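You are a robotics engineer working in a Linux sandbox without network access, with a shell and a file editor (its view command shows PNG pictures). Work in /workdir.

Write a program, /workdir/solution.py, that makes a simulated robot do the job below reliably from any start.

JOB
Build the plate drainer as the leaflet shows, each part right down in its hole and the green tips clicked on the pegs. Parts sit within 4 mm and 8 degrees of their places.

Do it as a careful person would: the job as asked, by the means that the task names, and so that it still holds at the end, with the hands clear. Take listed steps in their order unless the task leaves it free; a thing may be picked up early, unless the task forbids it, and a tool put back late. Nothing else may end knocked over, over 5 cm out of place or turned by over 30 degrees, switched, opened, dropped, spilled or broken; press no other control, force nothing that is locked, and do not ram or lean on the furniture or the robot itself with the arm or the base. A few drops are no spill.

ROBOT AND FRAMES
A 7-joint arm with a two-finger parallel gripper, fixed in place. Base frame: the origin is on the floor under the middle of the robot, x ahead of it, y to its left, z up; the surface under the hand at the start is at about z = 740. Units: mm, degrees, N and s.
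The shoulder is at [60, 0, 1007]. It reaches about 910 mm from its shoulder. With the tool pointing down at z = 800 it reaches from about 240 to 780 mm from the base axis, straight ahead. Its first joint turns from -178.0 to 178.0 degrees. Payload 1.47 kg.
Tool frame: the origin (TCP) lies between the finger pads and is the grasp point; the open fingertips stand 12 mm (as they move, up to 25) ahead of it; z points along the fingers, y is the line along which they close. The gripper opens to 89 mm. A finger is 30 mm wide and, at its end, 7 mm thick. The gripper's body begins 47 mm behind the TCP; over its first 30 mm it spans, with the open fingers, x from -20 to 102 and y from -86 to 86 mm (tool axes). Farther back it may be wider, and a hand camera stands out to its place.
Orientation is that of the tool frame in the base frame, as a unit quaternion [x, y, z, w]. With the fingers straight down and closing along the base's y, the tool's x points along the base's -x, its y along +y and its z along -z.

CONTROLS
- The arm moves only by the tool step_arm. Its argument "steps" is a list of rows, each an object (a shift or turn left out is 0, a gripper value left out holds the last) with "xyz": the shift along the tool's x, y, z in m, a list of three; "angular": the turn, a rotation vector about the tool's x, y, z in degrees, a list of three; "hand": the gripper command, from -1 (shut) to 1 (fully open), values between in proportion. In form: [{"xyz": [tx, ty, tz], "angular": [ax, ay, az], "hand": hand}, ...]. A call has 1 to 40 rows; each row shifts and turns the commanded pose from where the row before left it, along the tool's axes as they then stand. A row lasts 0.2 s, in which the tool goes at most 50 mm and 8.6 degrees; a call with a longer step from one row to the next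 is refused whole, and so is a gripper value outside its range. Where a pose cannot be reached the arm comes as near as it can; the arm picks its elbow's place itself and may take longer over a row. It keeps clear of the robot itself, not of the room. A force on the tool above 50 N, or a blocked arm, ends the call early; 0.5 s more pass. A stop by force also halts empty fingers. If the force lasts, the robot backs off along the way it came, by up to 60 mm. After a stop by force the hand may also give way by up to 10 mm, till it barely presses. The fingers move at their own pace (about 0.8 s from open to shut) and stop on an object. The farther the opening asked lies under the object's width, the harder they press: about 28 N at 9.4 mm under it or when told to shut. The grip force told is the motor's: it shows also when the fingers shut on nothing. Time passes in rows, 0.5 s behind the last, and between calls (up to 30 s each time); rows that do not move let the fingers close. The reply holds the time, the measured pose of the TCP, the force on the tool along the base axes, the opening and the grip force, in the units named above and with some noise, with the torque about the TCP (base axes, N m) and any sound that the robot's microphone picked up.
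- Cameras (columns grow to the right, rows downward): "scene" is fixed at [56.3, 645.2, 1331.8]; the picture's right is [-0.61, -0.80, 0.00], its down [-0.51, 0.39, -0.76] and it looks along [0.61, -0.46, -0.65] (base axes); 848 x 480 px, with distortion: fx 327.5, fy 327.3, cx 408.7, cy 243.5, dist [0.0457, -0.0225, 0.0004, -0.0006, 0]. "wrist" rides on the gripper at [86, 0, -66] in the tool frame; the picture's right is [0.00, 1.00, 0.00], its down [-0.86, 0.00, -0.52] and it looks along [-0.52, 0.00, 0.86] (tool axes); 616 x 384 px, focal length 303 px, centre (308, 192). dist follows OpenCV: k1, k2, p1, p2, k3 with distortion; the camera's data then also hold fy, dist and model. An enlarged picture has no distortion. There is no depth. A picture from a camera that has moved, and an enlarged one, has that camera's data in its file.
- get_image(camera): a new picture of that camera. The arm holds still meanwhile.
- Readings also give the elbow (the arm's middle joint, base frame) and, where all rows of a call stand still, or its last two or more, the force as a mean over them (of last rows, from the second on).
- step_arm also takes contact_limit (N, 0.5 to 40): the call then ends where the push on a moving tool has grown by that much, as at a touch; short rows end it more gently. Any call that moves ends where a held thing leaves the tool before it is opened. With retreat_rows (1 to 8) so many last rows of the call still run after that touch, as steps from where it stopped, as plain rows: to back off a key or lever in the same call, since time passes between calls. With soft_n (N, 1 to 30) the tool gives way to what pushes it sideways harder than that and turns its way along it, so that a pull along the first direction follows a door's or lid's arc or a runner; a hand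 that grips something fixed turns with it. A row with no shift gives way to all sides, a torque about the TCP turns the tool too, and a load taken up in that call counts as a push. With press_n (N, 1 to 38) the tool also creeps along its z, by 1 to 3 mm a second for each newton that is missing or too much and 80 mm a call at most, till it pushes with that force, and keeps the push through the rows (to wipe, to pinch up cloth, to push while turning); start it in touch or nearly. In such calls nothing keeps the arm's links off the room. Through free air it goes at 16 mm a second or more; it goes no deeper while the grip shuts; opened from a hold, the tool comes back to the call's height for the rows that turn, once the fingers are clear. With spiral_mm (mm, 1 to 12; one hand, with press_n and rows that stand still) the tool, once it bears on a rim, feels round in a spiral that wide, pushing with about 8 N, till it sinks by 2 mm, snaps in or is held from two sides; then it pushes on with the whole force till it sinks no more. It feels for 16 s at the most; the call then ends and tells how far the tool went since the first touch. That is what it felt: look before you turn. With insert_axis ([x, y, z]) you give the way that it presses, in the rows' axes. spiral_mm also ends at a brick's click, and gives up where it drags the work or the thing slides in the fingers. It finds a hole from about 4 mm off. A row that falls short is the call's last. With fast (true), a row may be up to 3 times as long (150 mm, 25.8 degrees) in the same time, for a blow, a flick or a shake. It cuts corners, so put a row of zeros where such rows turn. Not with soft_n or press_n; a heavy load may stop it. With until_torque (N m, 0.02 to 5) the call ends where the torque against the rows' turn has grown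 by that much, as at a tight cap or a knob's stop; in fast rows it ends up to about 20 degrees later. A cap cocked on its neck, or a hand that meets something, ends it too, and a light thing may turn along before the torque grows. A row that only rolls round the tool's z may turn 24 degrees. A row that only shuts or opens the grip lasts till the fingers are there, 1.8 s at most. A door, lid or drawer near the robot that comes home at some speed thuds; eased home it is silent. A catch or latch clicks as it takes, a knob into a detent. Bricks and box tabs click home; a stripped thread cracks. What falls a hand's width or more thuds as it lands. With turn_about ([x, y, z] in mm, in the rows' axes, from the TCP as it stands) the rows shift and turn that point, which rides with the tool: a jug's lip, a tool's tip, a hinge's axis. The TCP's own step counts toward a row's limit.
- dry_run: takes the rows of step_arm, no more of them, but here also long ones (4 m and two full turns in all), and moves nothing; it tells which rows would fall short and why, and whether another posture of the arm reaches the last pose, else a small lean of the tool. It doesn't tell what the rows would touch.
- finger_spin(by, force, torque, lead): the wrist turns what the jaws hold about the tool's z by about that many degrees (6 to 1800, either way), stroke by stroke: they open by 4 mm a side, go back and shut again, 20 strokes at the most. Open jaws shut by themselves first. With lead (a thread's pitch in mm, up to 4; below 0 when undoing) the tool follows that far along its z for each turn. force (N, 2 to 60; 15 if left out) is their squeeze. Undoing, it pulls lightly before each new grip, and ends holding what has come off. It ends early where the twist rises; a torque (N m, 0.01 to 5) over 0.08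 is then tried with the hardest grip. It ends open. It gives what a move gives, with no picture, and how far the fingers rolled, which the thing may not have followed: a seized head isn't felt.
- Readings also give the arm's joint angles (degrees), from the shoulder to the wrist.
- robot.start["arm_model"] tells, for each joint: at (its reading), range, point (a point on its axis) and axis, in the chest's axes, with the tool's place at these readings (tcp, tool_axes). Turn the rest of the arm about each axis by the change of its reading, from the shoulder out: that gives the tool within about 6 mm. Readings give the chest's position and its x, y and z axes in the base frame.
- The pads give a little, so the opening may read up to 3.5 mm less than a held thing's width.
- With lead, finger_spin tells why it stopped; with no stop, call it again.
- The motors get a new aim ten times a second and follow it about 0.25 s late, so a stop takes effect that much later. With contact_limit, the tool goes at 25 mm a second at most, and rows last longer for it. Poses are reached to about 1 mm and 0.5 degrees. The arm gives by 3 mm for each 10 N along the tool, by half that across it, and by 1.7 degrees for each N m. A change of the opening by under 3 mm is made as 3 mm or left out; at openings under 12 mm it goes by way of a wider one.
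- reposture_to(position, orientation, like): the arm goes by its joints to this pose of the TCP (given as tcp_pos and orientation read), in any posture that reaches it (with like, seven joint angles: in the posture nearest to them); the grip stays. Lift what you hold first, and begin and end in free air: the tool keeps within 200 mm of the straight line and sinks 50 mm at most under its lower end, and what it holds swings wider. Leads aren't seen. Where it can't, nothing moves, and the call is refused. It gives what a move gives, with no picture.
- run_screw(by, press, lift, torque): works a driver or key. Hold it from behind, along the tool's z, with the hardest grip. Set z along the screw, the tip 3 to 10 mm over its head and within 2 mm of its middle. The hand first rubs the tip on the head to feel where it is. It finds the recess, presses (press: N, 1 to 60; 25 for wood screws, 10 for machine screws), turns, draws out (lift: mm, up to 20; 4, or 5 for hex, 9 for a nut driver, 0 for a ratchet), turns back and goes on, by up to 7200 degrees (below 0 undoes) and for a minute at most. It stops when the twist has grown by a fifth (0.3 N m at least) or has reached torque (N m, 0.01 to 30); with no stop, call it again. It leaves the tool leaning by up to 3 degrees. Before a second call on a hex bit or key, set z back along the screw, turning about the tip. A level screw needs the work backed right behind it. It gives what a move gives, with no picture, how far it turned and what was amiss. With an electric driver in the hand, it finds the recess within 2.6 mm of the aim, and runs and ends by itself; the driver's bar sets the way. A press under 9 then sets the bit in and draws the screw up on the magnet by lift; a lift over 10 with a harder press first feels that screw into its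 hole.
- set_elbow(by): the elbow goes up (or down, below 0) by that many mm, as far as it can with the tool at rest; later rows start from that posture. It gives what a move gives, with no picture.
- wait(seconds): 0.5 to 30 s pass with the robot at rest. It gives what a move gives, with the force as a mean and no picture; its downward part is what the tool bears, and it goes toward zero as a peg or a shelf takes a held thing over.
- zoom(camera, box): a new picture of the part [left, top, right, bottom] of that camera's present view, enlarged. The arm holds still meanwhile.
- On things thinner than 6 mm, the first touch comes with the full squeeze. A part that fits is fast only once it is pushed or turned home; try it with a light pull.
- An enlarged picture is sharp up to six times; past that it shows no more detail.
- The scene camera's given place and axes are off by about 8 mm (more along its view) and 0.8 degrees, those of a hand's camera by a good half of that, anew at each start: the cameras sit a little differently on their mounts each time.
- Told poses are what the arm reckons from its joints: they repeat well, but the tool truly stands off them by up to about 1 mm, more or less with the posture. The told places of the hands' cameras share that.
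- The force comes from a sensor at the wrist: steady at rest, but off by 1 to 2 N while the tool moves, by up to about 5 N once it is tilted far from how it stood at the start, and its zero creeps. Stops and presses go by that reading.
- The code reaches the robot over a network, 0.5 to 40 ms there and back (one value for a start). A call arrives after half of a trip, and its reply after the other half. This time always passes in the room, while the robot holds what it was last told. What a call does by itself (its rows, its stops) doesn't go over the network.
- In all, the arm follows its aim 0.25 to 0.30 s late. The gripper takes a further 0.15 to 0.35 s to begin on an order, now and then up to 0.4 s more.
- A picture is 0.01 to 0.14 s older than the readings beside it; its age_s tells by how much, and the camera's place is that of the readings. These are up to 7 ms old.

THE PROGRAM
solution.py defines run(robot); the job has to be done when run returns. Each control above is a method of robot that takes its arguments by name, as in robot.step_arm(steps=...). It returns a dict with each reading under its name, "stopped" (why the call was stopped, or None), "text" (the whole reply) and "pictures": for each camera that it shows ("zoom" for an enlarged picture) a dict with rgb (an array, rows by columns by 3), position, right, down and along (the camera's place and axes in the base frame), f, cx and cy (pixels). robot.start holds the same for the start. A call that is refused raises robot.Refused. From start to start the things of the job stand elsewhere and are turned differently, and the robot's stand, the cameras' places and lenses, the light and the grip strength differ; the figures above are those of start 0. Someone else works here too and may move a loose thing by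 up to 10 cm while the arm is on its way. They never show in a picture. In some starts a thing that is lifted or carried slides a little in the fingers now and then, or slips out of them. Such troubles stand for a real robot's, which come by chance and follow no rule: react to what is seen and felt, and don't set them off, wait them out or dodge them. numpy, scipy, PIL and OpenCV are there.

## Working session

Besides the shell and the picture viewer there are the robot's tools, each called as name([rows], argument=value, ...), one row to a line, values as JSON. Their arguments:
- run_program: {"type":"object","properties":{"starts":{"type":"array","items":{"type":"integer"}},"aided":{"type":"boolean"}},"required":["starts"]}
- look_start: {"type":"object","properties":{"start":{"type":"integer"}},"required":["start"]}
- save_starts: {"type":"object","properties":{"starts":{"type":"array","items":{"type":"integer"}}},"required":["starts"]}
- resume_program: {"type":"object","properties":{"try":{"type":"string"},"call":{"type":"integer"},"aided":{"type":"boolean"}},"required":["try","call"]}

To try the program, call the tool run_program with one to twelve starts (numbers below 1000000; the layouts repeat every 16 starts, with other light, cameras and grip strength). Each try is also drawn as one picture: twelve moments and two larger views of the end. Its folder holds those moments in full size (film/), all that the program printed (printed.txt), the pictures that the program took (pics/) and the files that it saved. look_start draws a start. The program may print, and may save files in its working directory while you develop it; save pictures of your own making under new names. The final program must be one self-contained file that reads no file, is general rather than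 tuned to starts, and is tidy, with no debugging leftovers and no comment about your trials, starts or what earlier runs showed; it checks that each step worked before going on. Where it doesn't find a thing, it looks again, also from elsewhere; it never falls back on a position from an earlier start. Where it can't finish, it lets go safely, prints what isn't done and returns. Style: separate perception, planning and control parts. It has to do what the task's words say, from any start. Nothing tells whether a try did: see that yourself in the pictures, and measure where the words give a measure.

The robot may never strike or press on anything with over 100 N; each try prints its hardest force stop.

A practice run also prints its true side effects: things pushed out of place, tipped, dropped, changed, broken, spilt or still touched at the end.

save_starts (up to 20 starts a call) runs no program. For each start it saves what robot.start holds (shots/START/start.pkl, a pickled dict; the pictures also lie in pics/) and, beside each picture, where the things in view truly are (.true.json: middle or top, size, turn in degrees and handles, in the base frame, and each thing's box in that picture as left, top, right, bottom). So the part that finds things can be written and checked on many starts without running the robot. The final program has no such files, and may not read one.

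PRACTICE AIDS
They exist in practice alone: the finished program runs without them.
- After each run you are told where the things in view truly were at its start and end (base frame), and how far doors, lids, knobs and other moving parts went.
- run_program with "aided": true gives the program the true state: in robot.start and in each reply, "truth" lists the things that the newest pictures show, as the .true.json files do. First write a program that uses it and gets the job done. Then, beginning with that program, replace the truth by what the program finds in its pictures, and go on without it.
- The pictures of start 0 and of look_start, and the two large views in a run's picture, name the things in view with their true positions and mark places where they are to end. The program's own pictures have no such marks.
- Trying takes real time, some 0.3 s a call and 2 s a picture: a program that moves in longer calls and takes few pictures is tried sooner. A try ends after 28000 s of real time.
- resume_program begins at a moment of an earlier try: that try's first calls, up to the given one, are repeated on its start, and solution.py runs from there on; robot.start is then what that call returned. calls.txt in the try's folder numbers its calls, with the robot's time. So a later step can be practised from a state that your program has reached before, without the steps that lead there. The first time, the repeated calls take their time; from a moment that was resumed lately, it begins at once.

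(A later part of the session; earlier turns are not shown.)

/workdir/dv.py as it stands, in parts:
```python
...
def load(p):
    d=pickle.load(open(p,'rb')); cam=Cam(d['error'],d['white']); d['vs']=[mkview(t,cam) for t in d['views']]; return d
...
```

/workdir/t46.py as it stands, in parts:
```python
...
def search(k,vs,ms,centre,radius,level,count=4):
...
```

```bash
cd /workdir && ls runs/047_start190/pics | grep png | awk -F_ '$1+0>=440 && $1+0<=700' | tr '\n' ' '; echo; sed -n '405,470p' runs/047_start190/calls.txt | tr '\n' ';'; cat dev_tail.py
```

```text
440_wrist.png 442_wrist.png 445_wrist.png 447_wrist.png 449_wrist.png 451_wrist.png 453_zoom.png 455_zoom.png 459_zoom.png 467_wrist.png 469_wrist.png 471_wrist.png 473_wrist.png 475_wrist.png 478_wrist.png 480_wrist.png 482_zoom.png 484_zoom.png 488_zoom.png 490_wrist.png 492_wrist.png 494_wrist.png 496_wrist.png 498_wrist.png 500_wrist.png 502_wrist.png 505_zoom.png 507_zoom.png 510_zoom.png 512_wrist.png 514_wrist.png 516_wrist.png 519_wrist.png 521_wrist.png 523_wrist.png 525_wrist.png 527_zoom.png 529_zoom.png 533_zoom.png 541_wrist.png 543_wrist.png 545_wrist.png 547_wrist.png 549_wrist.png 551_wrist.png 553_wrist.png 556_zoom.png 558_zoom.png 563_zoom.png 572_wrist.png 574_wrist.png 576_wrist.png 578_wrist.png 580_wrist.png 582_wrist.png 584_wrist.png 586_zoom.png 588_zoom.png 592_zoom.png 600_wrist.png 602_wrist.png 604_wrist.png 606_wrist.png 608_wrist.png 610_wrist.png 612_wrist.png 614_zoom.png 616_zoom.png 622_zoom.png 629_zoom.png 636_zoom.png 638_zoom.png 640_zoom.png 642_zoom.png 646_zoom.png 654_zoom.png 656_zoom.png 657_wrist.png 669_zoom.png 674_zoom.png 683_zoom.png 694_zoom.png 
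405 579.3 s get_image;406 587.8 s step_arm;407 587.8 s zoom;408 590.5 s step_arm;409 590.5 s zoom;410 609.8 s step_arm;411 614.2 s step_arm;412 614.2 s zoom;413 616.5 s step_arm;414 618.5 s step_arm;415 620.4 s step_arm;416 622.2 s step_arm;417 623.3 s step_arm;418 624.0 s step_arm;419 626.7 s step_arm;420 626.7 s get_image;421 629.4 s step_arm;422 629.4 s get_image;423 633.1 s step_arm;424 633.1 s get_image;425 636.0 s step_arm;426 636.0 s get_image;427 641.5 s step_arm;428 641.5 s get_image;429 644.4 s step_arm;430 644.4 s get_image;431 646.8 s step_arm;432 646.8 s get_image;433 654.0 s step_arm;434 654.0 s zoom;435 656.6 s step_arm;436 656.6 s zoom;437 678.7 s step_arm;438 685.8 s step_arm;439 685.8 s zoom;440 688.8 s step_arm;441 688.8 s get_image;442 691.4 s step_arm;443 691.4 s get_image;444 694.8 s step_arm;445 694.8 s get_image;446 697.6 s step_arm;447 697.6 s get_image;448 703.3 s step_arm;449 703.3 s get_image;450 706.0 s step_arm;451 706.0 s get_image;452 708.5 s step_arm;453 708.5 s get_image;454 715.7 s step_arm;455 715.7 s zoom;456 718.4 s step_arm;457 718.4 s zoom;458 734.7 s step_arm;459 741.7 s step_arm;460 741.7 s zoom;461 744.7 s step_arm;462 744.7 s get_image;463 747.3 s step_arm;464 747.3 s get_image;465 751.5 s step_arm;466 751.5 s get_image;467 754.3 s step_arm;468 754.3 s get_image;469 759.9 s step_arm;470 759.9 s get_image;

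import pickle,time,traceback
from PIL import Image
np.set_printoptions(precision=2,suppress=True,linewidth=170)
DEV=dict(seat='survey',n=0,depth=0,B=None,trace=[],save=True)
class Rec:
    def __init__(s,robot): s.r=robot; s.start=robot.start; s.Refused=robot.Refused; s.n=0
    def __getattr__(s,n):
        def f(**k):
            r=getattr(s.r,n)(**k); s.n+=1; DEV['call']=s.n
            if r.get('truth') is not None and r.get('pictures'):
                T=r['truth']; T=T.get('things',T) if isinstance(T,dict) else T; DEV['truths']=DEV.get('truths',[])[-2:]+[T]
            if 'tcp_pos' in r:
                extra=[l for l in r['text'].split('\n') if l.split(':')[0] not in('stops so far','t','tcp_pos','orientation','wrist_force','mean force','torque','width','gripper_force','joint angles','elbow','chest position','chest axes',"joints allow a turn about the tool's z of")]
                DEV['trace'].append((s.n,DEV['seat'],k,{a:b for a,b in r.items() if a not in('pictures','truth')}))
                if extra or r['stopped']: print('   #%d'%s.n,r['t'],extra,r['tcp_pos'],r['wrist_force'],r['width'])
            return r
        return f
def _draw(view,items):
    im=cv2.resize(view.rgb.astype(np.uint8),None,fx=2,fy=2,interpolation=cv2.INTER_CUBIC)
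    for kind,pose,col in items:
        _,px,n,w=view.expect(kind.outline,pose)
        for p in px[w>0]: cv2.circle(im,(int(round(2*p[0]+.5)),int(round(2*p[1]+.5))),1,col,-1)
    return im
def _save(tag,views,items):
    DEV['n']+=1
    for i,v in enumerate(views):
        Image.fromarray(_draw(v,items)).save('o%03d_%s_%s%d.jpg'%(DEV['n'],DEV['seat'].replace(' ',''),tag,i),quality=85)
    B=DEV['B']
    pickle.dump(dict(views=[(v.rgb.astype(np.uint8),v.told,v.focal,v.centre,v.opening) for v in views],items=[(k.name,p) for k,p,c in items],tool=B.arm.pose,error=B.camera.error,white=B.camera.white,board=B.room.board,prior=DEV.get('prior'),truths=DEV.get('truths')),open('o%03d_%s_%s.pkl'%(DEV['n'],DEV['seat'].replace(' ',''),tag),'wb'))
def _wrap(cls,name,before=None,after=None):
    f=getattr(cls,name)
    def g(s,*a,**k):
        st=before(s,*a,**k) if before else None
        try: r=f(s,*a,**k)
        except Trouble as e:
            print('   !',name,repr(e)); raise
        if after: after(s,r,st,*a,**k)
        return r
    setattr(cls,name,g)
NAMES={'cutlery pot':'pot','pot drain insert':'insert','peg tip':'tip','glass peg':'peg','tall plate hoop':'tall hoop','low saucer hoop':'low hoop'}
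def _true(kind,pose):
    c=[x for T in DEV.get('truths',[])[-1:] for x in T if NAMES.get(x['name'])==kind.name]
    if not c: return ''
    m=place(pose,kind.middle); x=min(c,key=lambda x:length(x['centre']-m))
    return 'ERR %s tilt %d/%d'%((m-x['centre']).round().astype(int),angle_between(axis_z(pose),Z),x['tilt'])
def _inb(p): return place(inverse(DEV['B'].room.board),p)
_refine=refine
def refine(kind,views,*a,**k):
    f=_refine(kind,views,*a,**k); DEV['last']=(f,views); return f
def _seat(s,seat): DEV['seat']=seat.name; print('==',seat.name,'t',s.arm.reply['t'],'#',DEV.get('call'))
_wrap(Builder,'fill',_seat)
def _surveyed(s,r,st):
    print('board',origin(s.room.board),round(heading(s.room.board[:3,0]),2),'cam',origin(s.camera.error),turn_of(s.camera.error),{k.name:s.missing(k) for k in KIT if s.missing(k)})
    print([(p.kind.name[:3],*_inb(p.middle).round().astype(int).tolist(),round(angle_between(axis_z(p.pose),Z))) for p in s.room.parts if not p.in_holder])
_wrap(Builder,'survey',None,_surveyed)
_wrap(Planner,'plan',lambda s,*a:time.process_time(),lambda s,r,st,*a:print('  plan %.1f lean %.0f twist %.0f grasp %d stop %s cpu %.1f'%(r.cost,angle_between(axis_z(r.tool),-Z),s.room.kinematics.twist(r.tool),s.part.kind.grasps.index(r.grasp),None if r.stopover is None else _inb(place(r.stopover,s.part.kind.middle)).round(),time.process_time()-st) if r.grasp else '  no plan'))
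_confirm=Builder.confirm
def _conf(s,part):
    p0=part.pose
    try: return _confirm(s,part)
    finally:
        f,views=DEV['last']; DEV['prior']=p0; _save('pick',views,[(f.kind,f.pose,(255,0,0))])
        print('  confirm q %.2f moved'%f.quality,place(f.pose,f.kind.middle)-place(p0,f.kind.middle),'tilt %.1f'%angle_between(axis_z(f.pose),Z))
Builder.confirm=_conf
def _inhand(s,r,st,views,*a):
    d=s.in_tool@inverse(st); DEV['hand']=r; DEV['prior']=s.arm.pose@st
    if r.quality<.7 or length(origin(s.in_tool)-origin(st))>8: _save('hand',views[:1],[(r.kind,r.pose,(255,0,0))])
    print('  inhand q %.2f foot'%r.quality,origin(s.in_tool)-origin(st),'rot',turn_of(d),'w',s.arm.opening)
_wrap(Builder,'look_in_hand',lambda s,*a:s.in_tool,_inhand)
def _mouth(s,r,st,seat,views):
    f=DEV['bearer']; DEV['mouth']=r; h=DEV['hand']
    print('  mouth q %.2f'%f.quality,origin(r)-origin(st),'tilt %.1f'%angle_between(axis_z(f.pose),Z))
    _save('seat',views,[(h.kind,h.pose,(255,0,0)),(f.kind,f.pose,(0,0,255))])
_wrap(Builder,'look_at_mouth',lambda s,seat,v:s.mouth_of(seat),_mouth)
_wrap(Builder,'fit_bearer',lambda s,*a:DEV.update(quiet=1),lambda s,r,*a:DEV.update(bearer=r,quiet=0))
def _pressed(s,r,st,force,*a,**k):
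    B=DEV['B']
    if force>1.6 and B.held and 'mouth' in DEV:
        feet=lambda T:place(inverse(DEV['mouth'])@T@B.in_tool,B.held.kind.feet)
        f0,f1=feet(st[0]),feet(s.pose); ref=np.abs(B.held.kind.feet)*np.sign(f0)*(1,0,0)
        print('  press %g #%d from'%(force,DEV['call']),(f0-ref).round(1).tolist(),'to',(f1-ref).round(1).tolist(),'F',s.reply['wrist_force'],'dt %.1f'%(s.reply['t']-st[1]))
_wrap(Arm,'press',lambda s,*a,**k:(s.pose,s.reply['t']),_pressed)
_wrap(Builder,'relocate',lambda s,p:print('  relocate',p.kind.name,_inb(p.middle).round()),lambda s,r,st,p:print('  ->',s.room.parts[-1].kind.name,_inb(s.room.parts[-1].middle).round(),round(angle_between(axis_z(s.room.parts[-1].pose),Z)),'missing',s.missing(p.kind),_true(s.room.parts[-1].kind,s.room.parts[-1].pose)))
_wrap(Builder,'take',None,lambda s,r,st,*a:r or print('  take: no room'))
_wrap(Builder,'try_travel',None,lambda s,r,st,g:r or print('  NOWAY',_inb(origin(g)).round())); _wrap(Builder,'track_board',lambda s,v:s.room.board,lambda s,r,st,v:r and print('  BOARD moved',origin(inverse(st)@s.room.board),turn_of(inverse(st)@s.room.board)[2])); _wrap(Builder,'check_hold'); _wrap(Arm,'reposture',lambda s,*a:s.reply['joint angles'],lambda s,r,st,*a:print('  reposture',st[:3],'->',s.reply['joint angles'][:3]))
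_wrap(Builder,'follow_route',None,lambda s,r,st,g:r or print('  SHORT',origin(inverse(g)@s.arm.pose).round(),turn_of(inverse(g)@s.arm.pose).round(),s.arm.reply['joint angles']))
_wrap(Builder,'click_with_fingertips',None,lambda s,r,st,*a:print('  fingertips',r))
_fis=fit_in_seat
def fit_in_seat(kind,views,home,*a):
    f=_fis(kind,views,home,*a)
    if DEV.get('quiet'): return f
    DEV['prior']=home; a[-1] and _save('check',views,[(kind,f.pose,(255,0,0))])
    print('  check q %.2f off'%f.quality,place(inverse(home)@f.pose,kind.middle)-kind.middle,'tilt %.1f'%angle_between(axis_z(f.pose),Z)); return f
_wrap(Builder,'hunt',lambda s,k,n:print('  hunt',k.name,_inb(n).round()))
def _fl(fits): return [(round(float(f.quality),2),*_inb(place(f.pose,f.kind.middle)).round().astype(int).tolist(),round(angle_between(axis_z(f.pose),Z)),'' if DEV['B'].is_new(f,0) else 'X') for f in fits[:3]]
_wrap(Builder,'look_from_round',None,lambda s,r,*a,**k:DEV.update(views=r))
_fw=fit_wires
def fit_wires(kind,views,*a,**k):
    f=_fw(kind,views,*a,**k); DEV['last']=(f[0],views); return f
def _askew(s,r,st,kind,views,centre,radius):
    out=[]
    for f in r:
        if all(length(place(f.pose,kind.middle)-place(o.pose,kind.middle))>15 for o in out): out.append(f)
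    print('    strays',len(views),_fl(out)); DEV['prior']=(centre,radius,[(p.kind.name,p.pose) for p in s.room.parts],kind.name)
    _save('hunt',views,[(f.kind,f.pose,(255,0,0)) for f in [f for f in r if s.is_new(f,0.45)][:1]])
_wrap(Builder,'spot_strays',None,_askew)
def _insp(s,r,st,p,*a):
    DEV['prior']=(st,0,[(q.kind.name,q.pose) for q in s.room.parts if q is not p],p.kind.name)
    print('  inspect %.2f'%r,_inb(p.middle).round(),axis_z(inverse(s.room.board)@p.pose),_true(p.kind,p.pose)); _save('inspect',DEV['views'],[(p.kind,p.pose,(255,0,0))])
_wrap(Builder,'inspect',lambda s,p,*a:p.pose,_insp)
_init=Builder.__init__
def _binit(s,robot): _init(s,robot); DEV['B']=s
Builder.__init__=_binit
_run=run
def _dump(s,seat):
    R=s.room
    pickle.dump(dict(board=R.board,level=R.table_level,parts=[(p.kind.name,p.pose,p.seat and p.seat.name) for p in R.parts],supports=[(x.pose,x.low,x.high) for x in R.supports],fixtures=[(x.pose,x.low,x.high) for x in R.fixtures],error=s.camera.error,white=s.camera.white,call=DEV.get('call'),start={k:v for k,v in s.start.items() if k!='pictures'}),open('state_%s.pkl'%seat.name.replace(' ',''),'wb'))
_wrap(Builder,'fill',_dump)
def run(robot):
    t=time.process_time()
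    import sys,io
    out=sys.stdout; sys.stdout=buf=io.StringIO()
    try: _run(Rec(robot))
    except Exception: print(traceback.format_exc()[-1500:])
    sys.stdout=out; open('log.txt','w').write(buf.getvalue())
    L=buf.getvalue().split('\n'); print(*[l[:130] for l in L if not l.startswith(('  ','==','board','[','DROP'))][-4:],DEV['seat'],{w:sum(w in l for l in L) for w in('relocate','SHORT','no room','fingertips','press 4 ','press 7 ','check q','snap','DROP','FAILED','left the','NOWAY','BOARD') if any(w in l for l in L)})
    print('cpu %.0f'%(time.process_time()-t),'calls',DEV.get('call'))
    pickle.dump(DEV['trace'],open('trace.pkl','wb'))
_wrap(Planner,'drag',None,lambda s,r,st:print('  drag',None if r is None else (_inb(place(r[0],(-15,0,25))).round(),angle_between(axis_z(r[0]),-Z).round(),(r[1]@s.room.board[:3,:3]).round())))
```

```bash
cd /workdir && ls runs/047_start190/ | grep hoop6 | grep -v pkl | tr '\n' ' '; python3 - <<'E'
import glob,numpy as np
from PIL import Image,ImageDraw
fs=sorted(glob.glob('runs/047_start190/o*_hoop6_pick0.jpg'))
print(fs)
ims=[Image.open(f) for f in fs[1:9]]
S=Image.new('RGB',(1600,4*0+2*400))
for i,im in enumerate(ims):
    im=im.copy(); im.thumbnail((400,400)); ImageDraw.Draw(im).text((4,4),fs[i+1].split('/')[-1],fill=(255,255,0)); S.paste(im,(i%4*400,i//4*400))
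S.save('tmp/a.png')
E
python3 - <<'E'
import pickle,numpy as np
np.set_printoptions(precision=1,suppress=True,linewidth=200)
T=pickle.load(open('/workdir/runs/047_start190/trace.pkl','rb'))
for n,seat,k,r in T:
    if 411<=n<=418 or 480<=n<=487 or 509<=n<=516 or 537<=n<=544 or 565<=n<=572:
        print(n,{a:(b if a!='steps' else len(b)) for a,b in k.items() if a not in('insert_axis','box')},r['tcp_pos'],r['wrist_force'],r['width'],r['stopped'])
E
```

```text
o052_hoop6_pick0.jpg o053_hoop6_hunt0.jpg o053_hoop6_hunt1.jpg o053_hoop6_hunt2.jpg o053_hoop6_hunt3.jpg o053_hoop6_hunt4.jpg o054_hoop6_inspect0.jpg o054_hoop6_inspect1.jpg o055_hoop6_pick0.jpg o056_hoop6_hunt0.jpg o056_hoop6_hunt1.jpg o056_hoop6_hunt2.jpg o056_hoop6_hunt3.jpg o056_hoop6_hunt4.jpg o057_hoop6_inspect0.jpg o057_hoop6_inspect1.jpg o058_hoop6_pick0.jpg o059_hoop6_hunt0.jpg o059_hoop6_hunt1.jpg o059_hoop6_hunt2.jpg o059_hoop6_hunt3.jpg o059_hoop6_hunt4.jpg o060_hoop6_inspect0.jpg o060_hoop6_inspect1.jpg o061_hoop6_pick0.jpg o062_hoop6_hunt0.jpg o062_hoop6_hunt1.jpg o062_hoop6_hunt2.jpg o062_hoop6_hunt3.jpg o062_hoop6_hunt4.jpg o063_hoop6_inspect0.jpg o063_hoop6_inspect1.jpg o064_hoop6_pick0.jpg o065_hoop6_hunt0.jpg o065_hoop6_hunt1.jpg o065_hoop6_hunt2.jpg o065_hoop6_hunt3.jpg o065_hoop6_hunt4.jpg o066_hoop6_inspect0.jpg o066_hoop6_inspect1.jpg o067_hoop6_pick0.jpg o068_hoop6_hunt0.jpg o068_hoop6_hunt1.jpg o068_hoop6_hunt2.jpg o068_hoop6_hunt3.jpg o068_hoop6_hunt4.jpg o069_hoop6_inspect0.jpg o069_hoop6_inspect1.jpg o070_hoop6_pick0.jpg o071_hoop6_hunt0.jpg o071_hoop6_hunt1.jpg o071_hoop6_hunt2.jpg o071_hoop6_hunt3.jpg o071_hoop6_hunt4.jpg o072_hoop6_inspect0.jpg o072_hoop6_inspect1.jpg o073_hoop6_pick0.jpg o074_hoop6_inspect0.jpg o074_hoop6_inspect1.jpg o074_hoop6_inspect2.jpg o074_hoop6_inspect3.jpg o075_hoop6_pick0.jpg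 o076_hoop6_seat0.jpg o077_hoop6_check0.jpg ['runs/047_start190/o052_hoop6_pick0.jpg', 'runs/047_start190/o055_hoop6_pick0.jpg', 'runs/047_start190/o058_hoop6_pick0.jpg', 'runs/047_start190/o061_hoop6_pick0.jpg', 'runs/047_start190/o064_hoop6_pick0.jpg', 'runs/047_start190/o067_hoop6_pick0.jpg', 'runs/047_start190/o070_hoop6_pick0.jpg', 'runs/047_start190/o073_hoop6_pick0.jpg', 'runs/047_start190/o075_hoop6_pick0.jpg']
411 {'steps': 19} [50.6, 592.0, 862.1] [0.0, -0.6, -0.4] 20.0 None
413 {'steps': 1, 'contact_limit': 6.0} [55.9, 585.1, 833.6] [0.1, -0.5, -0.2] 20.0 None
414 {'steps': 4, 'contact_limit': 6.0} [63.0, 577.0, 797.7] [0.2, -0.6, -0.4] 20.0 None
415 {'steps': 7, 'press_n': 1.8} [63.4, 578.0, 794.2] [0.7, -1.1, 2.5] 20.0 None
416 {'steps': 1} [62.7, 577.8, 793.8] [-0.1, -0.5, 2.5] 6.0 None
417 {'steps': 4} [62.9, 578.0, 818.0] [0.3, 0.5, -0.1] 0.0 stopped in row 4: the held thing left the tool; the commanded pose is now the measured one
418 {'steps': 1} [62.9, 578.0, 817.9] [0.1, 0.3, -0.3] 0.0 None
480 {'steps': 30} [108.0, 647.8, 862.8] [0.6, -0.4, 0.2] 20.0 None
482 {'steps': 1, 'contact_limit': 6.0} [114.8, 643.8, 833.1] [0.0, -0.6, -0.2] 20.0 None
483 {'steps': 4, 'contact_limit': 6.0} [122.3, 635.9, 797.8] [0.1, -0.3, 0.0] 20.0 None
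484 {'steps': 7, 'press_n': 1.8} [121.6, 635.9, 794.2] [0.2, -0.8, 2.9] 20.0 None
485 {'steps': 1} [122.0, 636.1, 794.0] [1.0, 0.4, 2.4] 6.0 None
486 {'steps': 4} [121.7, 636.0, 817.4] [0.3, -0.6, -0.3] 0.0 stopped in row 4: the held thing left the tool; the commanded pose is now the measured one
487 {'steps': 1} [121.7, 636.0, 817.4] [0.2, -0.5, -0.3] 0.0 None
509 {'steps': 9} [110.8, 649.3, 862.9] [-0.1, 0.1, 0.2] 20.0 None
511 {'steps': 1, 'contact_limit': 6.0} [116.3, 645.1, 834.2] [0.3, 0.0, 0.0] 20.0 None
512 {'steps': 4, 'contact_limit': 6.0} [123.2, 637.5, 798.4] [0.5, 0.1, 0.4] 20.0 None
513 {'steps': 7, 'press_n': 2.0} [123.1, 638.0, 794.1] [0.4, -1.4, 3.6] 20.0 None
514 {'steps': 1} [121.9, 638.3, 794.0] [-1.0, 0.2, 2.3] 6.0 None
515 {'steps': 4} [123.0, 637.3, 816.8] [0.3, -0.3, -0.1] 0.0 stopped in row 4: the held thing left the tool; the commanded pose is now the measured one
516 {'steps': 1} [123.0, 637.3, 817.0] [0.3, -0.1, 0.1] 0.0 None
538 {'steps': 1, 'contact_limit': 6.0} [60.4, 587.1, 831.4] [0.1, 0.0, 0.5] 20.0 None
539 {'steps': 4, 'contact_limit': 6.0} [60.6, 587.5, 794.6] [0.6, 0.3, 0.5] 20.0 None
540 {'steps': 7, 'press_n': 2.5} [60.6, 587.9, 791.4] [0.7, 0.4, 2.6] 20.0 None
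541 {'steps': 1} [60.0, 587.8, 790.9] [-0.4, -0.5, 2.2] 8.0 None
542 {'steps': 1} [61.3, 588.6, 791.3] [1.7, 1.4, 2.5] 19.5 None
543 {'steps': 2} [60.2, 587.2, 862.3] [0.0, 0.1, 0.3] 20.0 None
544 {'steps': 9} [311.5, 447.6, 1080.1] [0.5, 0.0, 0.1] 20.0 None
565 {'steps': 7} [121.3, 642.6, 862.5] [-0.7, 0.5, -0.4] 20.0 None
567 {'steps': 1, 'contact_limit': 6.0} [121.3, 643.4, 832.5] [0.0, 0.4, 0.2] 20.0 None
568 {'steps': 4, 'contact_limit': 6.0} [121.5, 643.9, 794.9] [0.4, 0.4, 0.9] 20.0 None
569 {'steps': 7, 'press_n': 2.2} [121.5, 643.8, 791.4] [0.2, -0.7, 3.1] 20.0 None
570 {'steps': 1} [120.7, 643.6, 790.9] [-1.5, 0.2, 2.2] 7.5 None
571 {'steps': 4} [121.9, 643.6, 820.1] [0.2, 0.5, -0.1] 7.5 None
572 {'steps': 6} [20.7, 539.2, 808.0] [-0.1, 0.3, -1.0] 7.5 None
```

View /workdir/tmp/a.png

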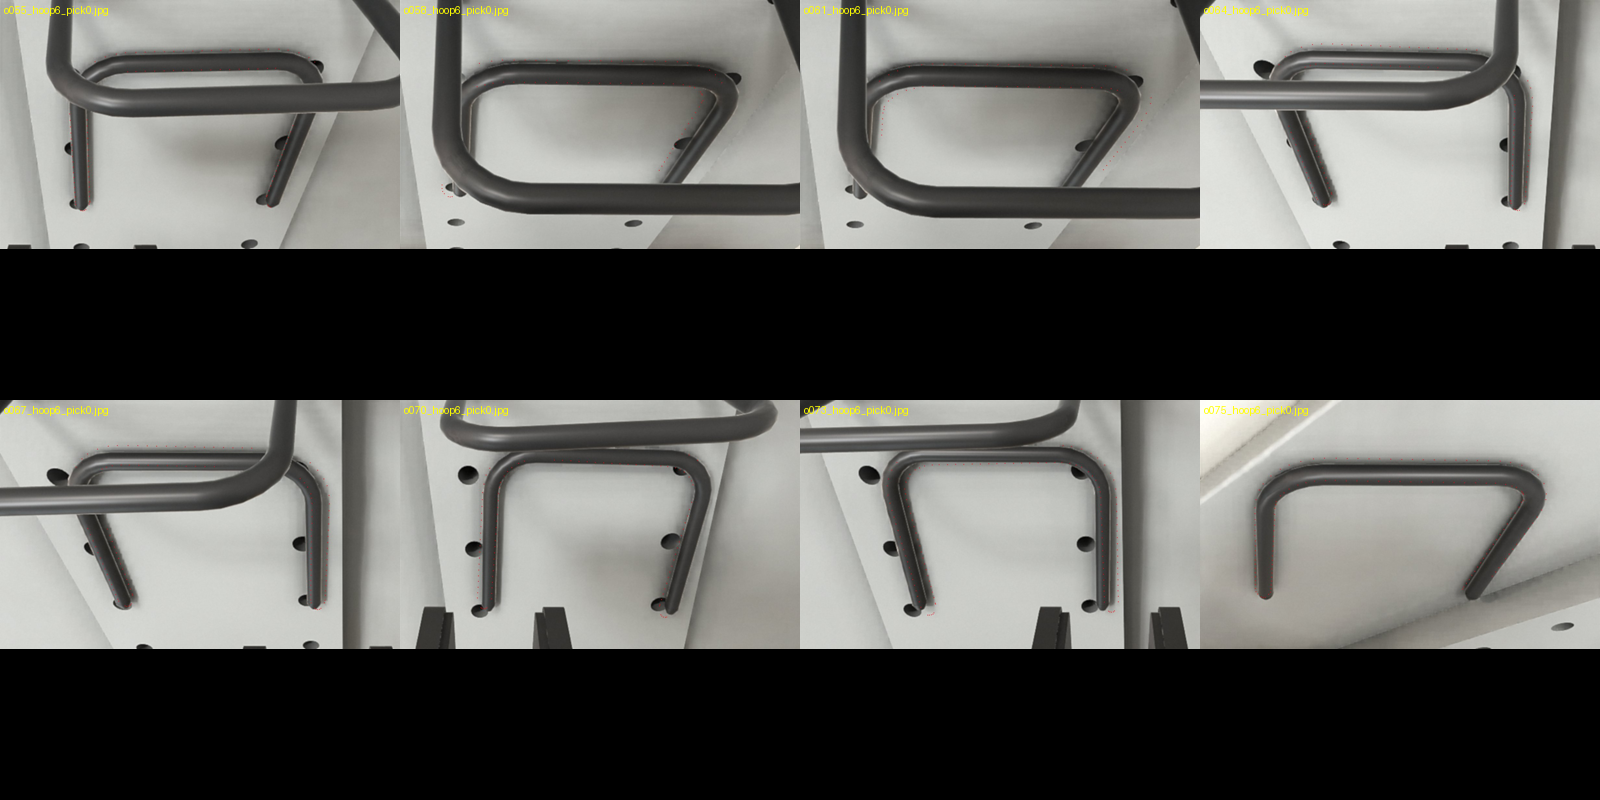

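```bash
cd /workdir && cat > tmp/flat.py <<'E'
import glob,re,collections,pickle,os
rows=[]
for f in sorted(glob.glob('runs/*/log.txt')):
    run=f.split('/')[1]
    if int(run[:3])<25: continue
    L=open(f).read().split('\n'); seat=''
    for i,l in enumerate(L):
        if l.startswith('=='): seat=l.split()[1]
        m=re.match(r'  plan ([\d.]+) lean (\d+) twist (-?\d+) grasp (\d+) stop (.*) cpu',l)
        if m and seat=='hoop':
            rest=[x for x in L[i+1:i+12] if not re.match(r'  reposture|   ! (check_hold|follow_route|travel)',x)]
            if not rest or 'confirm' not in rest[0]: continue
            c=re.search(r'q ([\d.]+).*tilt ([\d.]+)',rest[0])
            if float(c[2])<85 or float(c[2])>95: continue
            nxt=rest[1]
            out='lost-take' if 'take Lost' in nxt else 'DROP' if 'DROP' in nxt else 'left' if 'left the' in nxt else 'noroom' if 'no room' in nxt else 'ok'
            w=re.search(r' w ([\d.]+)',nxt)
            rows.append((run,int(m[2]),int(m[4]),float(c[1]),out,w and w[1],nxt.strip()[:90] if out=='left' else ''))
C=collections.defaultdict(collections.Counter)
for r in rows: C[(r[1])][r[4] if not(r[4]=='lost-take' and r[3]<.5) else 'unseen']+=1
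for k in sorted(C): print(k,dict(C[k]))
for r in rows:
    if r[4] in('left','lost-take'): print(r)
print([(r[1],r[5]) for r in rows if r[4]=='ok'])
E
python3 tmp/flat.py; cat src/60_job.py
```

```text
0 {'lost-take': 3, 'ok': 1}
5 {'ok': 1}
13 {'DROP': 1}
15 {'ok': 6, 'left': 3}
16 {'ok': 3}
18 {'ok': 1}
28 {'ok': 3}
30 {'ok': 12, 'unseen': 2}
32 {'ok': 1}
45 {'ok': 1}
47 {'ok': 1}
48 {'ok': 1}
63 {'ok': 1}
('029_start55', 0, 95, 0.94, 'lost-take', None, '')
('029_start55', 0, 93, 1.02, 'lost-take', None, '')
('047_start190', 15, 79, 0.97, 'left', None, "#417 623.3 ['stopped in row 4: the held thing left the tool; the commanded pose is now the")
('047_start190', 30, 65, 0.43, 'lost-take', None, '')
('047_start190', 30, 65, 0.44, 'lost-take', None, '')
('047_start190', 15, 77, 0.95, 'left', None, "#486 811.0 ['stopped in row 4: the held thing left the tool; the commanded pose is now the")
('047_start190', 15, 77, 0.93, 'left', None, "#515 886.5 ['stopped in row 4: the held thing left the tool; the commanded pose is now the")
('047_start190', 0, 95, 0.7, 'lost-take', None, '')
[(16, '6.0'), (15, '5.9'), (5, None), (28, '5.9'), (16, None), (48, '6.1'), (30, '6.1'), (28, '6.1'), (18, '5.9'), (47, '5.5'), (28, '5.9'), (32, '5.9'), (30, '5.9'), (15, '6.0'), (30, '6.0'), (15, '6.1'), (30, '6.1'), (15, '6.1'), (30, '6.1'), (16, '6.0'), (30, '6.0'), (30, '6.0'), (63, '5.9'), (15, '5.9'), (45, '5.9'), (30, '5.9'), (30, '5.9'), (30, '5.9'), (0, '7.5'), (30, '6.0'), (15, '5.9'), (30, '5.9')]
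# =============================================================================
# The job
# =============================================================================

TOUCH, FEEL, FIRM_FEEL, DRAG = 6.0, 4.0, 7.0, 10.0
PUSHES, CLICK_PUSHES, FINGERTIP_PUSHES = (8.0, 14.0), (14.0, 17.0, 20.0), (16.0, 22.0, 28.0, 34.0)
PROUD, SLIGHT_LEAN = 2.4, 1.0
# How far to the side of a mouth a part is tried; before each group of tries there is a new look.
PECKS = [[(0, 0)], [(0, 0)] * 2] + [circle(radius, 0, 3)[:, :2] for radius in (0.7, 1.3, -1.3)]
# Where to look for parts, in the board's frame: the mat's ends, then the rest of the table.
AREAS = [(-10, -320), (-10, 310), (200, -380), (-60, 0), (200, 380), (0, -560), (0, 560)]


class Surveyor(Mover):
    """Carries the camera about and keeps the room's picture up to date."""

    def __init__(self, robot):
        super().__init__(robot)
        self.start = robot.start
        self.camera = Camera(robot, self.arm)

    def look_from_round(self, target, distance, count, margin=None, axis=None):
        """Pictures of the target from so many sides; with an axis, the first looks along it as nearly as it can."""
        views = []
        for _ in range(count):
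            tool = self.room.viewpoint(self.arm.aim, target, distance, self.arm.opening,
                                       [origin(view.pose) for view in views], None if views else axis)
            if tool is not None and self.try_travel(tool):
                views.append(self.camera.look_at(target[None], margin) if margin else self.camera.look())
        return views

    def find_board(self):
        room, level = self.room, TABLE_GUESS + MAT_THICKNESS + BOARD_THICKNESS
        # Until the table has been seen, the hand stays above anything that may stand on it.
        room.fixtures = [Slab(shift((0, 0, level)), (-3000, -3000, -50), (3000, 3000, 110))]
        self.arm.grip(12.0)
        seen = recognise_board(self.camera.whole, level)
        hints = [spot for name in ("wrist", "scene") for spot in wood_centres(self.start["pictures"][name], level)]
        hints += [place(shift(self.kinematics.shoulder * (1, 1, 0)) @ turn(Z, bearing), (470, 0, level))
                  for bearing in (0, 40, 80, 120, -40, -80, -120)]
        while seen is None and hints:
            spot = hints.pop(0)
            if length((spot - self.kinematics.shoulder)[:2]) < 750:
                for view in self.look_from_round(spot, 380, 1):
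                    seen = recognise_board(view, level)
        if seen is None:
            raise Trouble("the board was not found")
        board, side, sightings = seen[0], np.sign(self.kinematics.twist(self.arm.aim)), []
        for twist, tilt, distance in ((120, 0, 350), (75, 25, 450), (25, -12, 340), (-15, 20, 260), (-70, 5, 400),
                                      (-20, 0, 380), (20, 15, 300), (50, 0, 400)):
            tool = looking_at(origin(board), distance, self.kinematics.bearing(board) + side * twist, tilt)
            if len(sightings) < 5 and np.isfinite(room.costs(tool[None, None], 12.0)[0]) and self.try_travel(tool):
                view = self.camera.look()
                seen = recognise_board(view, level)
                sightings += [(view, *seen[1:])] if seen else []
        if len(sightings) < 3:
            raise Trouble("the board's holes show in too few pictures")
        views = [sighting[0] for sighting in sightings]
        self.camera.white = white_of(views)
        room.board = calibrate(sightings, board, self.camera)
        for view in views:
            view.forget()
        return views

    def map_table(self, views):
        """Enters the table, the mat, the board and the leaflet's stand in the room."""
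        room, board = self.room, self.room.board
        room.table_level = board[2, 3] - BOARD_THICKNESS - MAT_THICKNESS
        mat = Slab(find_mat(views, board).pose, (*-MAT_HALF, -MAT_THICKNESS), (*MAT_HALF, 0))
        room.supports = [mat, BoardSlab(board)]
        room.fixtures += [Slab(board, (left, near, -50), (3000, far, 3000)) for left, near, far in
                          ((WORK_HIGH[0], -3000, 3000), (-3000, -3000, WORK_LOW[1]), (-3000, WORK_HIGH[1], 3000))]
        leaflet = find_leaflet(views, board)
        if leaflet.quality > GOOD_FIT:
            room.fixtures.append(Slab(leaflet.pose, (-LEAFLET_HALF - 5, -10, -150),
                                      (LEAFLET_HALF + 5, LEAFLET_HEIGHT + 5, 5)))
        else:
            room.fixtures.append(Slab(board, (BOARD_HALF[0] + 45, -250, -50), (500, 250, 260)))

    def missing(self, kind):
        return KIT[kind] - sum(part.kind is kind for part in self.room.parts)

    def is_new(self, fit, least=GOOD_FIT):
        spot = place(inverse(self.room.board) @ fit.pose, fit.kind.middle)[:2]
        return (fit.quality > least and fit.views >= 2 and (spot > WORK_LOW).all() and (spot < WORK_HIGH).all()
                and not self.room.is_taken(fit.kind, fit.pose))

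    def spot_parts(self, kind, views, centre, radius, step, in_holder=False):
        """Fits of a kind that stand or lie round the centre, the best first."""
        room = self.room
        spots = room.spots(centre, radius, step * (2 if kind is POT else 1))
        square = heading(room.board[:3, 0]) + np.array([0, 90])
        mat = room.table_level + MAT_THICKNESS
        feet = np.minimum(spots, (np.inf, np.inf, mat)) if kind in HELD_UPRIGHT else spots
        guesses = resting_poses(kind, views, feet, kind.standing, [0] if kind.round else square)
        floor = mat + HOLDER_HEIGHT if in_holder else None
        if in_holder and not kind.round:
            return find_racked_hoops(views, guesses, floor)
        if not in_holder:
            guesses = np.r_[guesses, resting_poses(kind, views, spots, kind.lying, np.arange(0, 360, 15))]
        return discover(kind, views, guesses, step / (1 if kind is POT else 2), 2 * self.missing(kind) + 2, floor)

    def unexplained(self, views, but=None):
        """The pictures without the other parts and the seams on the table, which all look like wire."""
        balls = np.vstack([self.room.balls(but)] + [slab.seam() for slab in self.room.supports])
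        return [view.without(balls) for view in views]

    def spot_strays(self, kind, views, centre, radius):
        """Fits of a kind that lie any way at all round the centre, as after a fall; the best first."""
        if len(views) < 2:
            return []
        low, high = centre - radius - 60, centre + radius + 60
        low[2], high[2] = self.room.table_level - 6, self.room.table_level + 160
        if kind.wire:
            self.follow_leans(views, centre, radius + 80)
            views = self.unexplained(views)
            guesses = askew_poses(kind, views, low, high)[:40]
            return fit_wires(kind, views, guesses) if len(guesses) else []
        fits = self.spot_parts(kind, views, centre, radius, 6.0)
        if len(kind.shank):
            guesses = askew_poses(kind, [view.without(self.room.balls()) for view in views], low, high)
            fits += discover(kind, views, guesses, 3.5, 4, askew=True)
        if kind is TIP:
            fits += discover(kind, views, self.room.perches(), 2.5, 4, askew=True)
        return sorted(fits, key=lambda fit: -fit.quality)

    def follow_leans(self, views, centre, radius, but=None):
        """Hoops have play in their holes: notes how those round the centre lean now."""
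        for part in self.room.parts:
            if part is not but and part.in_holder and part.kind.wire and length((part.middle - centre)[:2]) < radius:
                fit = fit_in_holder(part.kind, views, part.pose)
                part.pose = fit.pose if fit.quality > GOOD_FIT + 0.1 else part.pose

    def survey(self):
        room = self.room
        self.map_table(self.find_board())
        seen = {}
        for kind in (PEG, INSERT, POT, TIP, LOW_HOOP):
            for area in AREAS if kind.round else AREAS[1::-1] + AREAS[2:]:
                if self.missing(kind):
                    centre = place(room.board, (*area, 0))
                    if area not in seen:
                        seen[area] = self.look_from_round(centre, 380, 3)
                    radius = 300 if kind.round else 170
                    for fit in self.spot_parts(kind, seen[area], centre, radius, 6.0, kind in HELD_UPRIGHT):
                        if self.missing(fit.kind) and (self.is_new(fit) or not kind.round):
                            room.parts.append(Part(fit.kind, fit.pose))
        # Now that it is known what stands on the table, the hand may go down between.
        del room.fixtures[0]
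        for part in room.parts:
            if part.in_holder and part.kind is PEG:
                foot = shift(origin(part.pose)) @ turn(Z, heading(room.board[:3, 0]))
                room.fixtures.append(Slab(foot, (-11, -11, 0), (11, 11, HOLDER_HEIGHT)))
        racked = np.array([part.pose for part in room.parts if part.in_holder and not part.kind.round])
        if len(racked):
            middle = (*origin(racked).mean(0)[:2], room.table_level + MAT_THICKNESS)
            rack = shift(middle) @ turn(Z, heading(racked[:, :3, 0].mean(0)))
            room.supports.append(Slab(rack, (*-RACK_HALF, 0), (*RACK_HALF, HOLDER_HEIGHT)))

    def hunt(self, kind, near):
        """Looks for a missing part, first near the place where its foot was and then all over the table."""
        room, near = self.room, np.array([*near[:2], self.room.board[2, 3]])
        centres = [near] + sorted(place(room.board, [(*area, 0) for area in AREAS]), key=lambda c: length(c - near))
        for index, centre in enumerate(centres):
            views, seen = self.look_from_round(centre, 380 if index else 340, 5 if kind.wire else 3), {}
            for fit in self.spot_strays(kind, views, centre, 220 if index else 170):
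                part = Part(kind, with_foot_near(kind, fit.pose, near), stray=True)
                if (self.is_new(fit, FAIR_FIT) and len(seen) < 3 and max(seen.values(), default=0) < CLEAR_FIT
                        and all(length(part.middle - other.middle) > 15 for other in seen)):
                    seen[part] = self.inspect(part, views)
            if max(seen.values(), default=0) > GOOD_FIT:
                room.parts.append(max(seen, key=seen.get))
                return

    def track_board(self, views):
        """Follows the board if the pictures show that it has been pushed; tells whether it has."""
        board = self.room.board
        fit, unmoved = find_board_again(views, board), refine(BOARD, views, board, (0.5, 0.5, 0.3, 0.01, 0.01, 0.1))
        pushed = fit.quality > max(GOOD_FIT, unmoved.quality + 0.1)
        if pushed:
            self.room.move_board(fit.pose)
        return pushed

    def relocate(self, part):
        self.room.parts.remove(part)
        self.track_board(self.look_from_round(origin(self.room.board), 400, 2))
        self.hunt(part.kind, origin(part.pose))

    def fit_fallen_hoop(self, part, views):
        kind, views = part.kind, self.unexplained(views, part)
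        fit = fit_wires(kind, views, variants(part.pose, part.pose, (-5, 0, 5), (-5, 0, 5), (-10, 0, 10)))[0]
        flat = self.room.laid_flat(kind, fit.pose)
        return fit if flat is None else fit_wires(kind, views, flat[None], (1, 1, 0, 0, 0, 1))[0]

    def inspect(self, part, earlier=()):
        """Looks closely from several sides at how a part lies; returns the quality of the fit."""
        kind = part.kind
        views = self.look_from_round(part.middle, 220 + kind.size, 4 if kind.wire and not earlier else 2,
                                     kind.size + 20, axis_z(part.pose) if kind.bore else None)
        if not views:
            return 0.0
        if kind.wire:
            fit = self.fit_fallen_hoop(part, views + list(earlier))
        else:
            fits = self.spot_parts(kind, views, part.middle, 12, 4.0)
            askew = best_fit(kind, views + list(earlier), part.pose[None], 2.5, (5, 5, 5, 8, 8, 8))
            askew = refine(kind, views, askew.pose, (1, 1, 1, 2, 2, 2))
            fit = fits[0] if fits and fits[0].quality > askew.quality - 0.05 else askew
        if is_reversed(kind, views, fit.pose):
            fit = refine(kind, views, fit.pose @ kind.inverted, (2, 2, 1, 2, 2, 2))
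        part.pose = self.room.settled(kind, with_foot_near(kind, fit.pose, origin(part.pose)))
        part.seen_closely = True
        return fit.quality if fit.views else 0.0

    def confirm(self, part):
        """Takes a last look at a part from where the hand is, and at the hoops that lean beside it."""
        views = [self.camera.look_at(part.balls()[:, :3], 20.0)]
        self.follow_leans(views, part.middle, 55, part)
        if part.kind.wire and not part.in_holder:
            fit = fit_wires(part.kind, self.unexplained(views, part), part.pose[None], (1, 1, 0, 0, 0, 0.5))[0]
        else:
            fit = (fit_in_holder if part.in_holder else fit_at_rest)(part.kind, views, part.pose)
        if fit.quality < FAIR_FIT or not fit.views:
            raise Lost(part)
        part.pose = fit.pose
```

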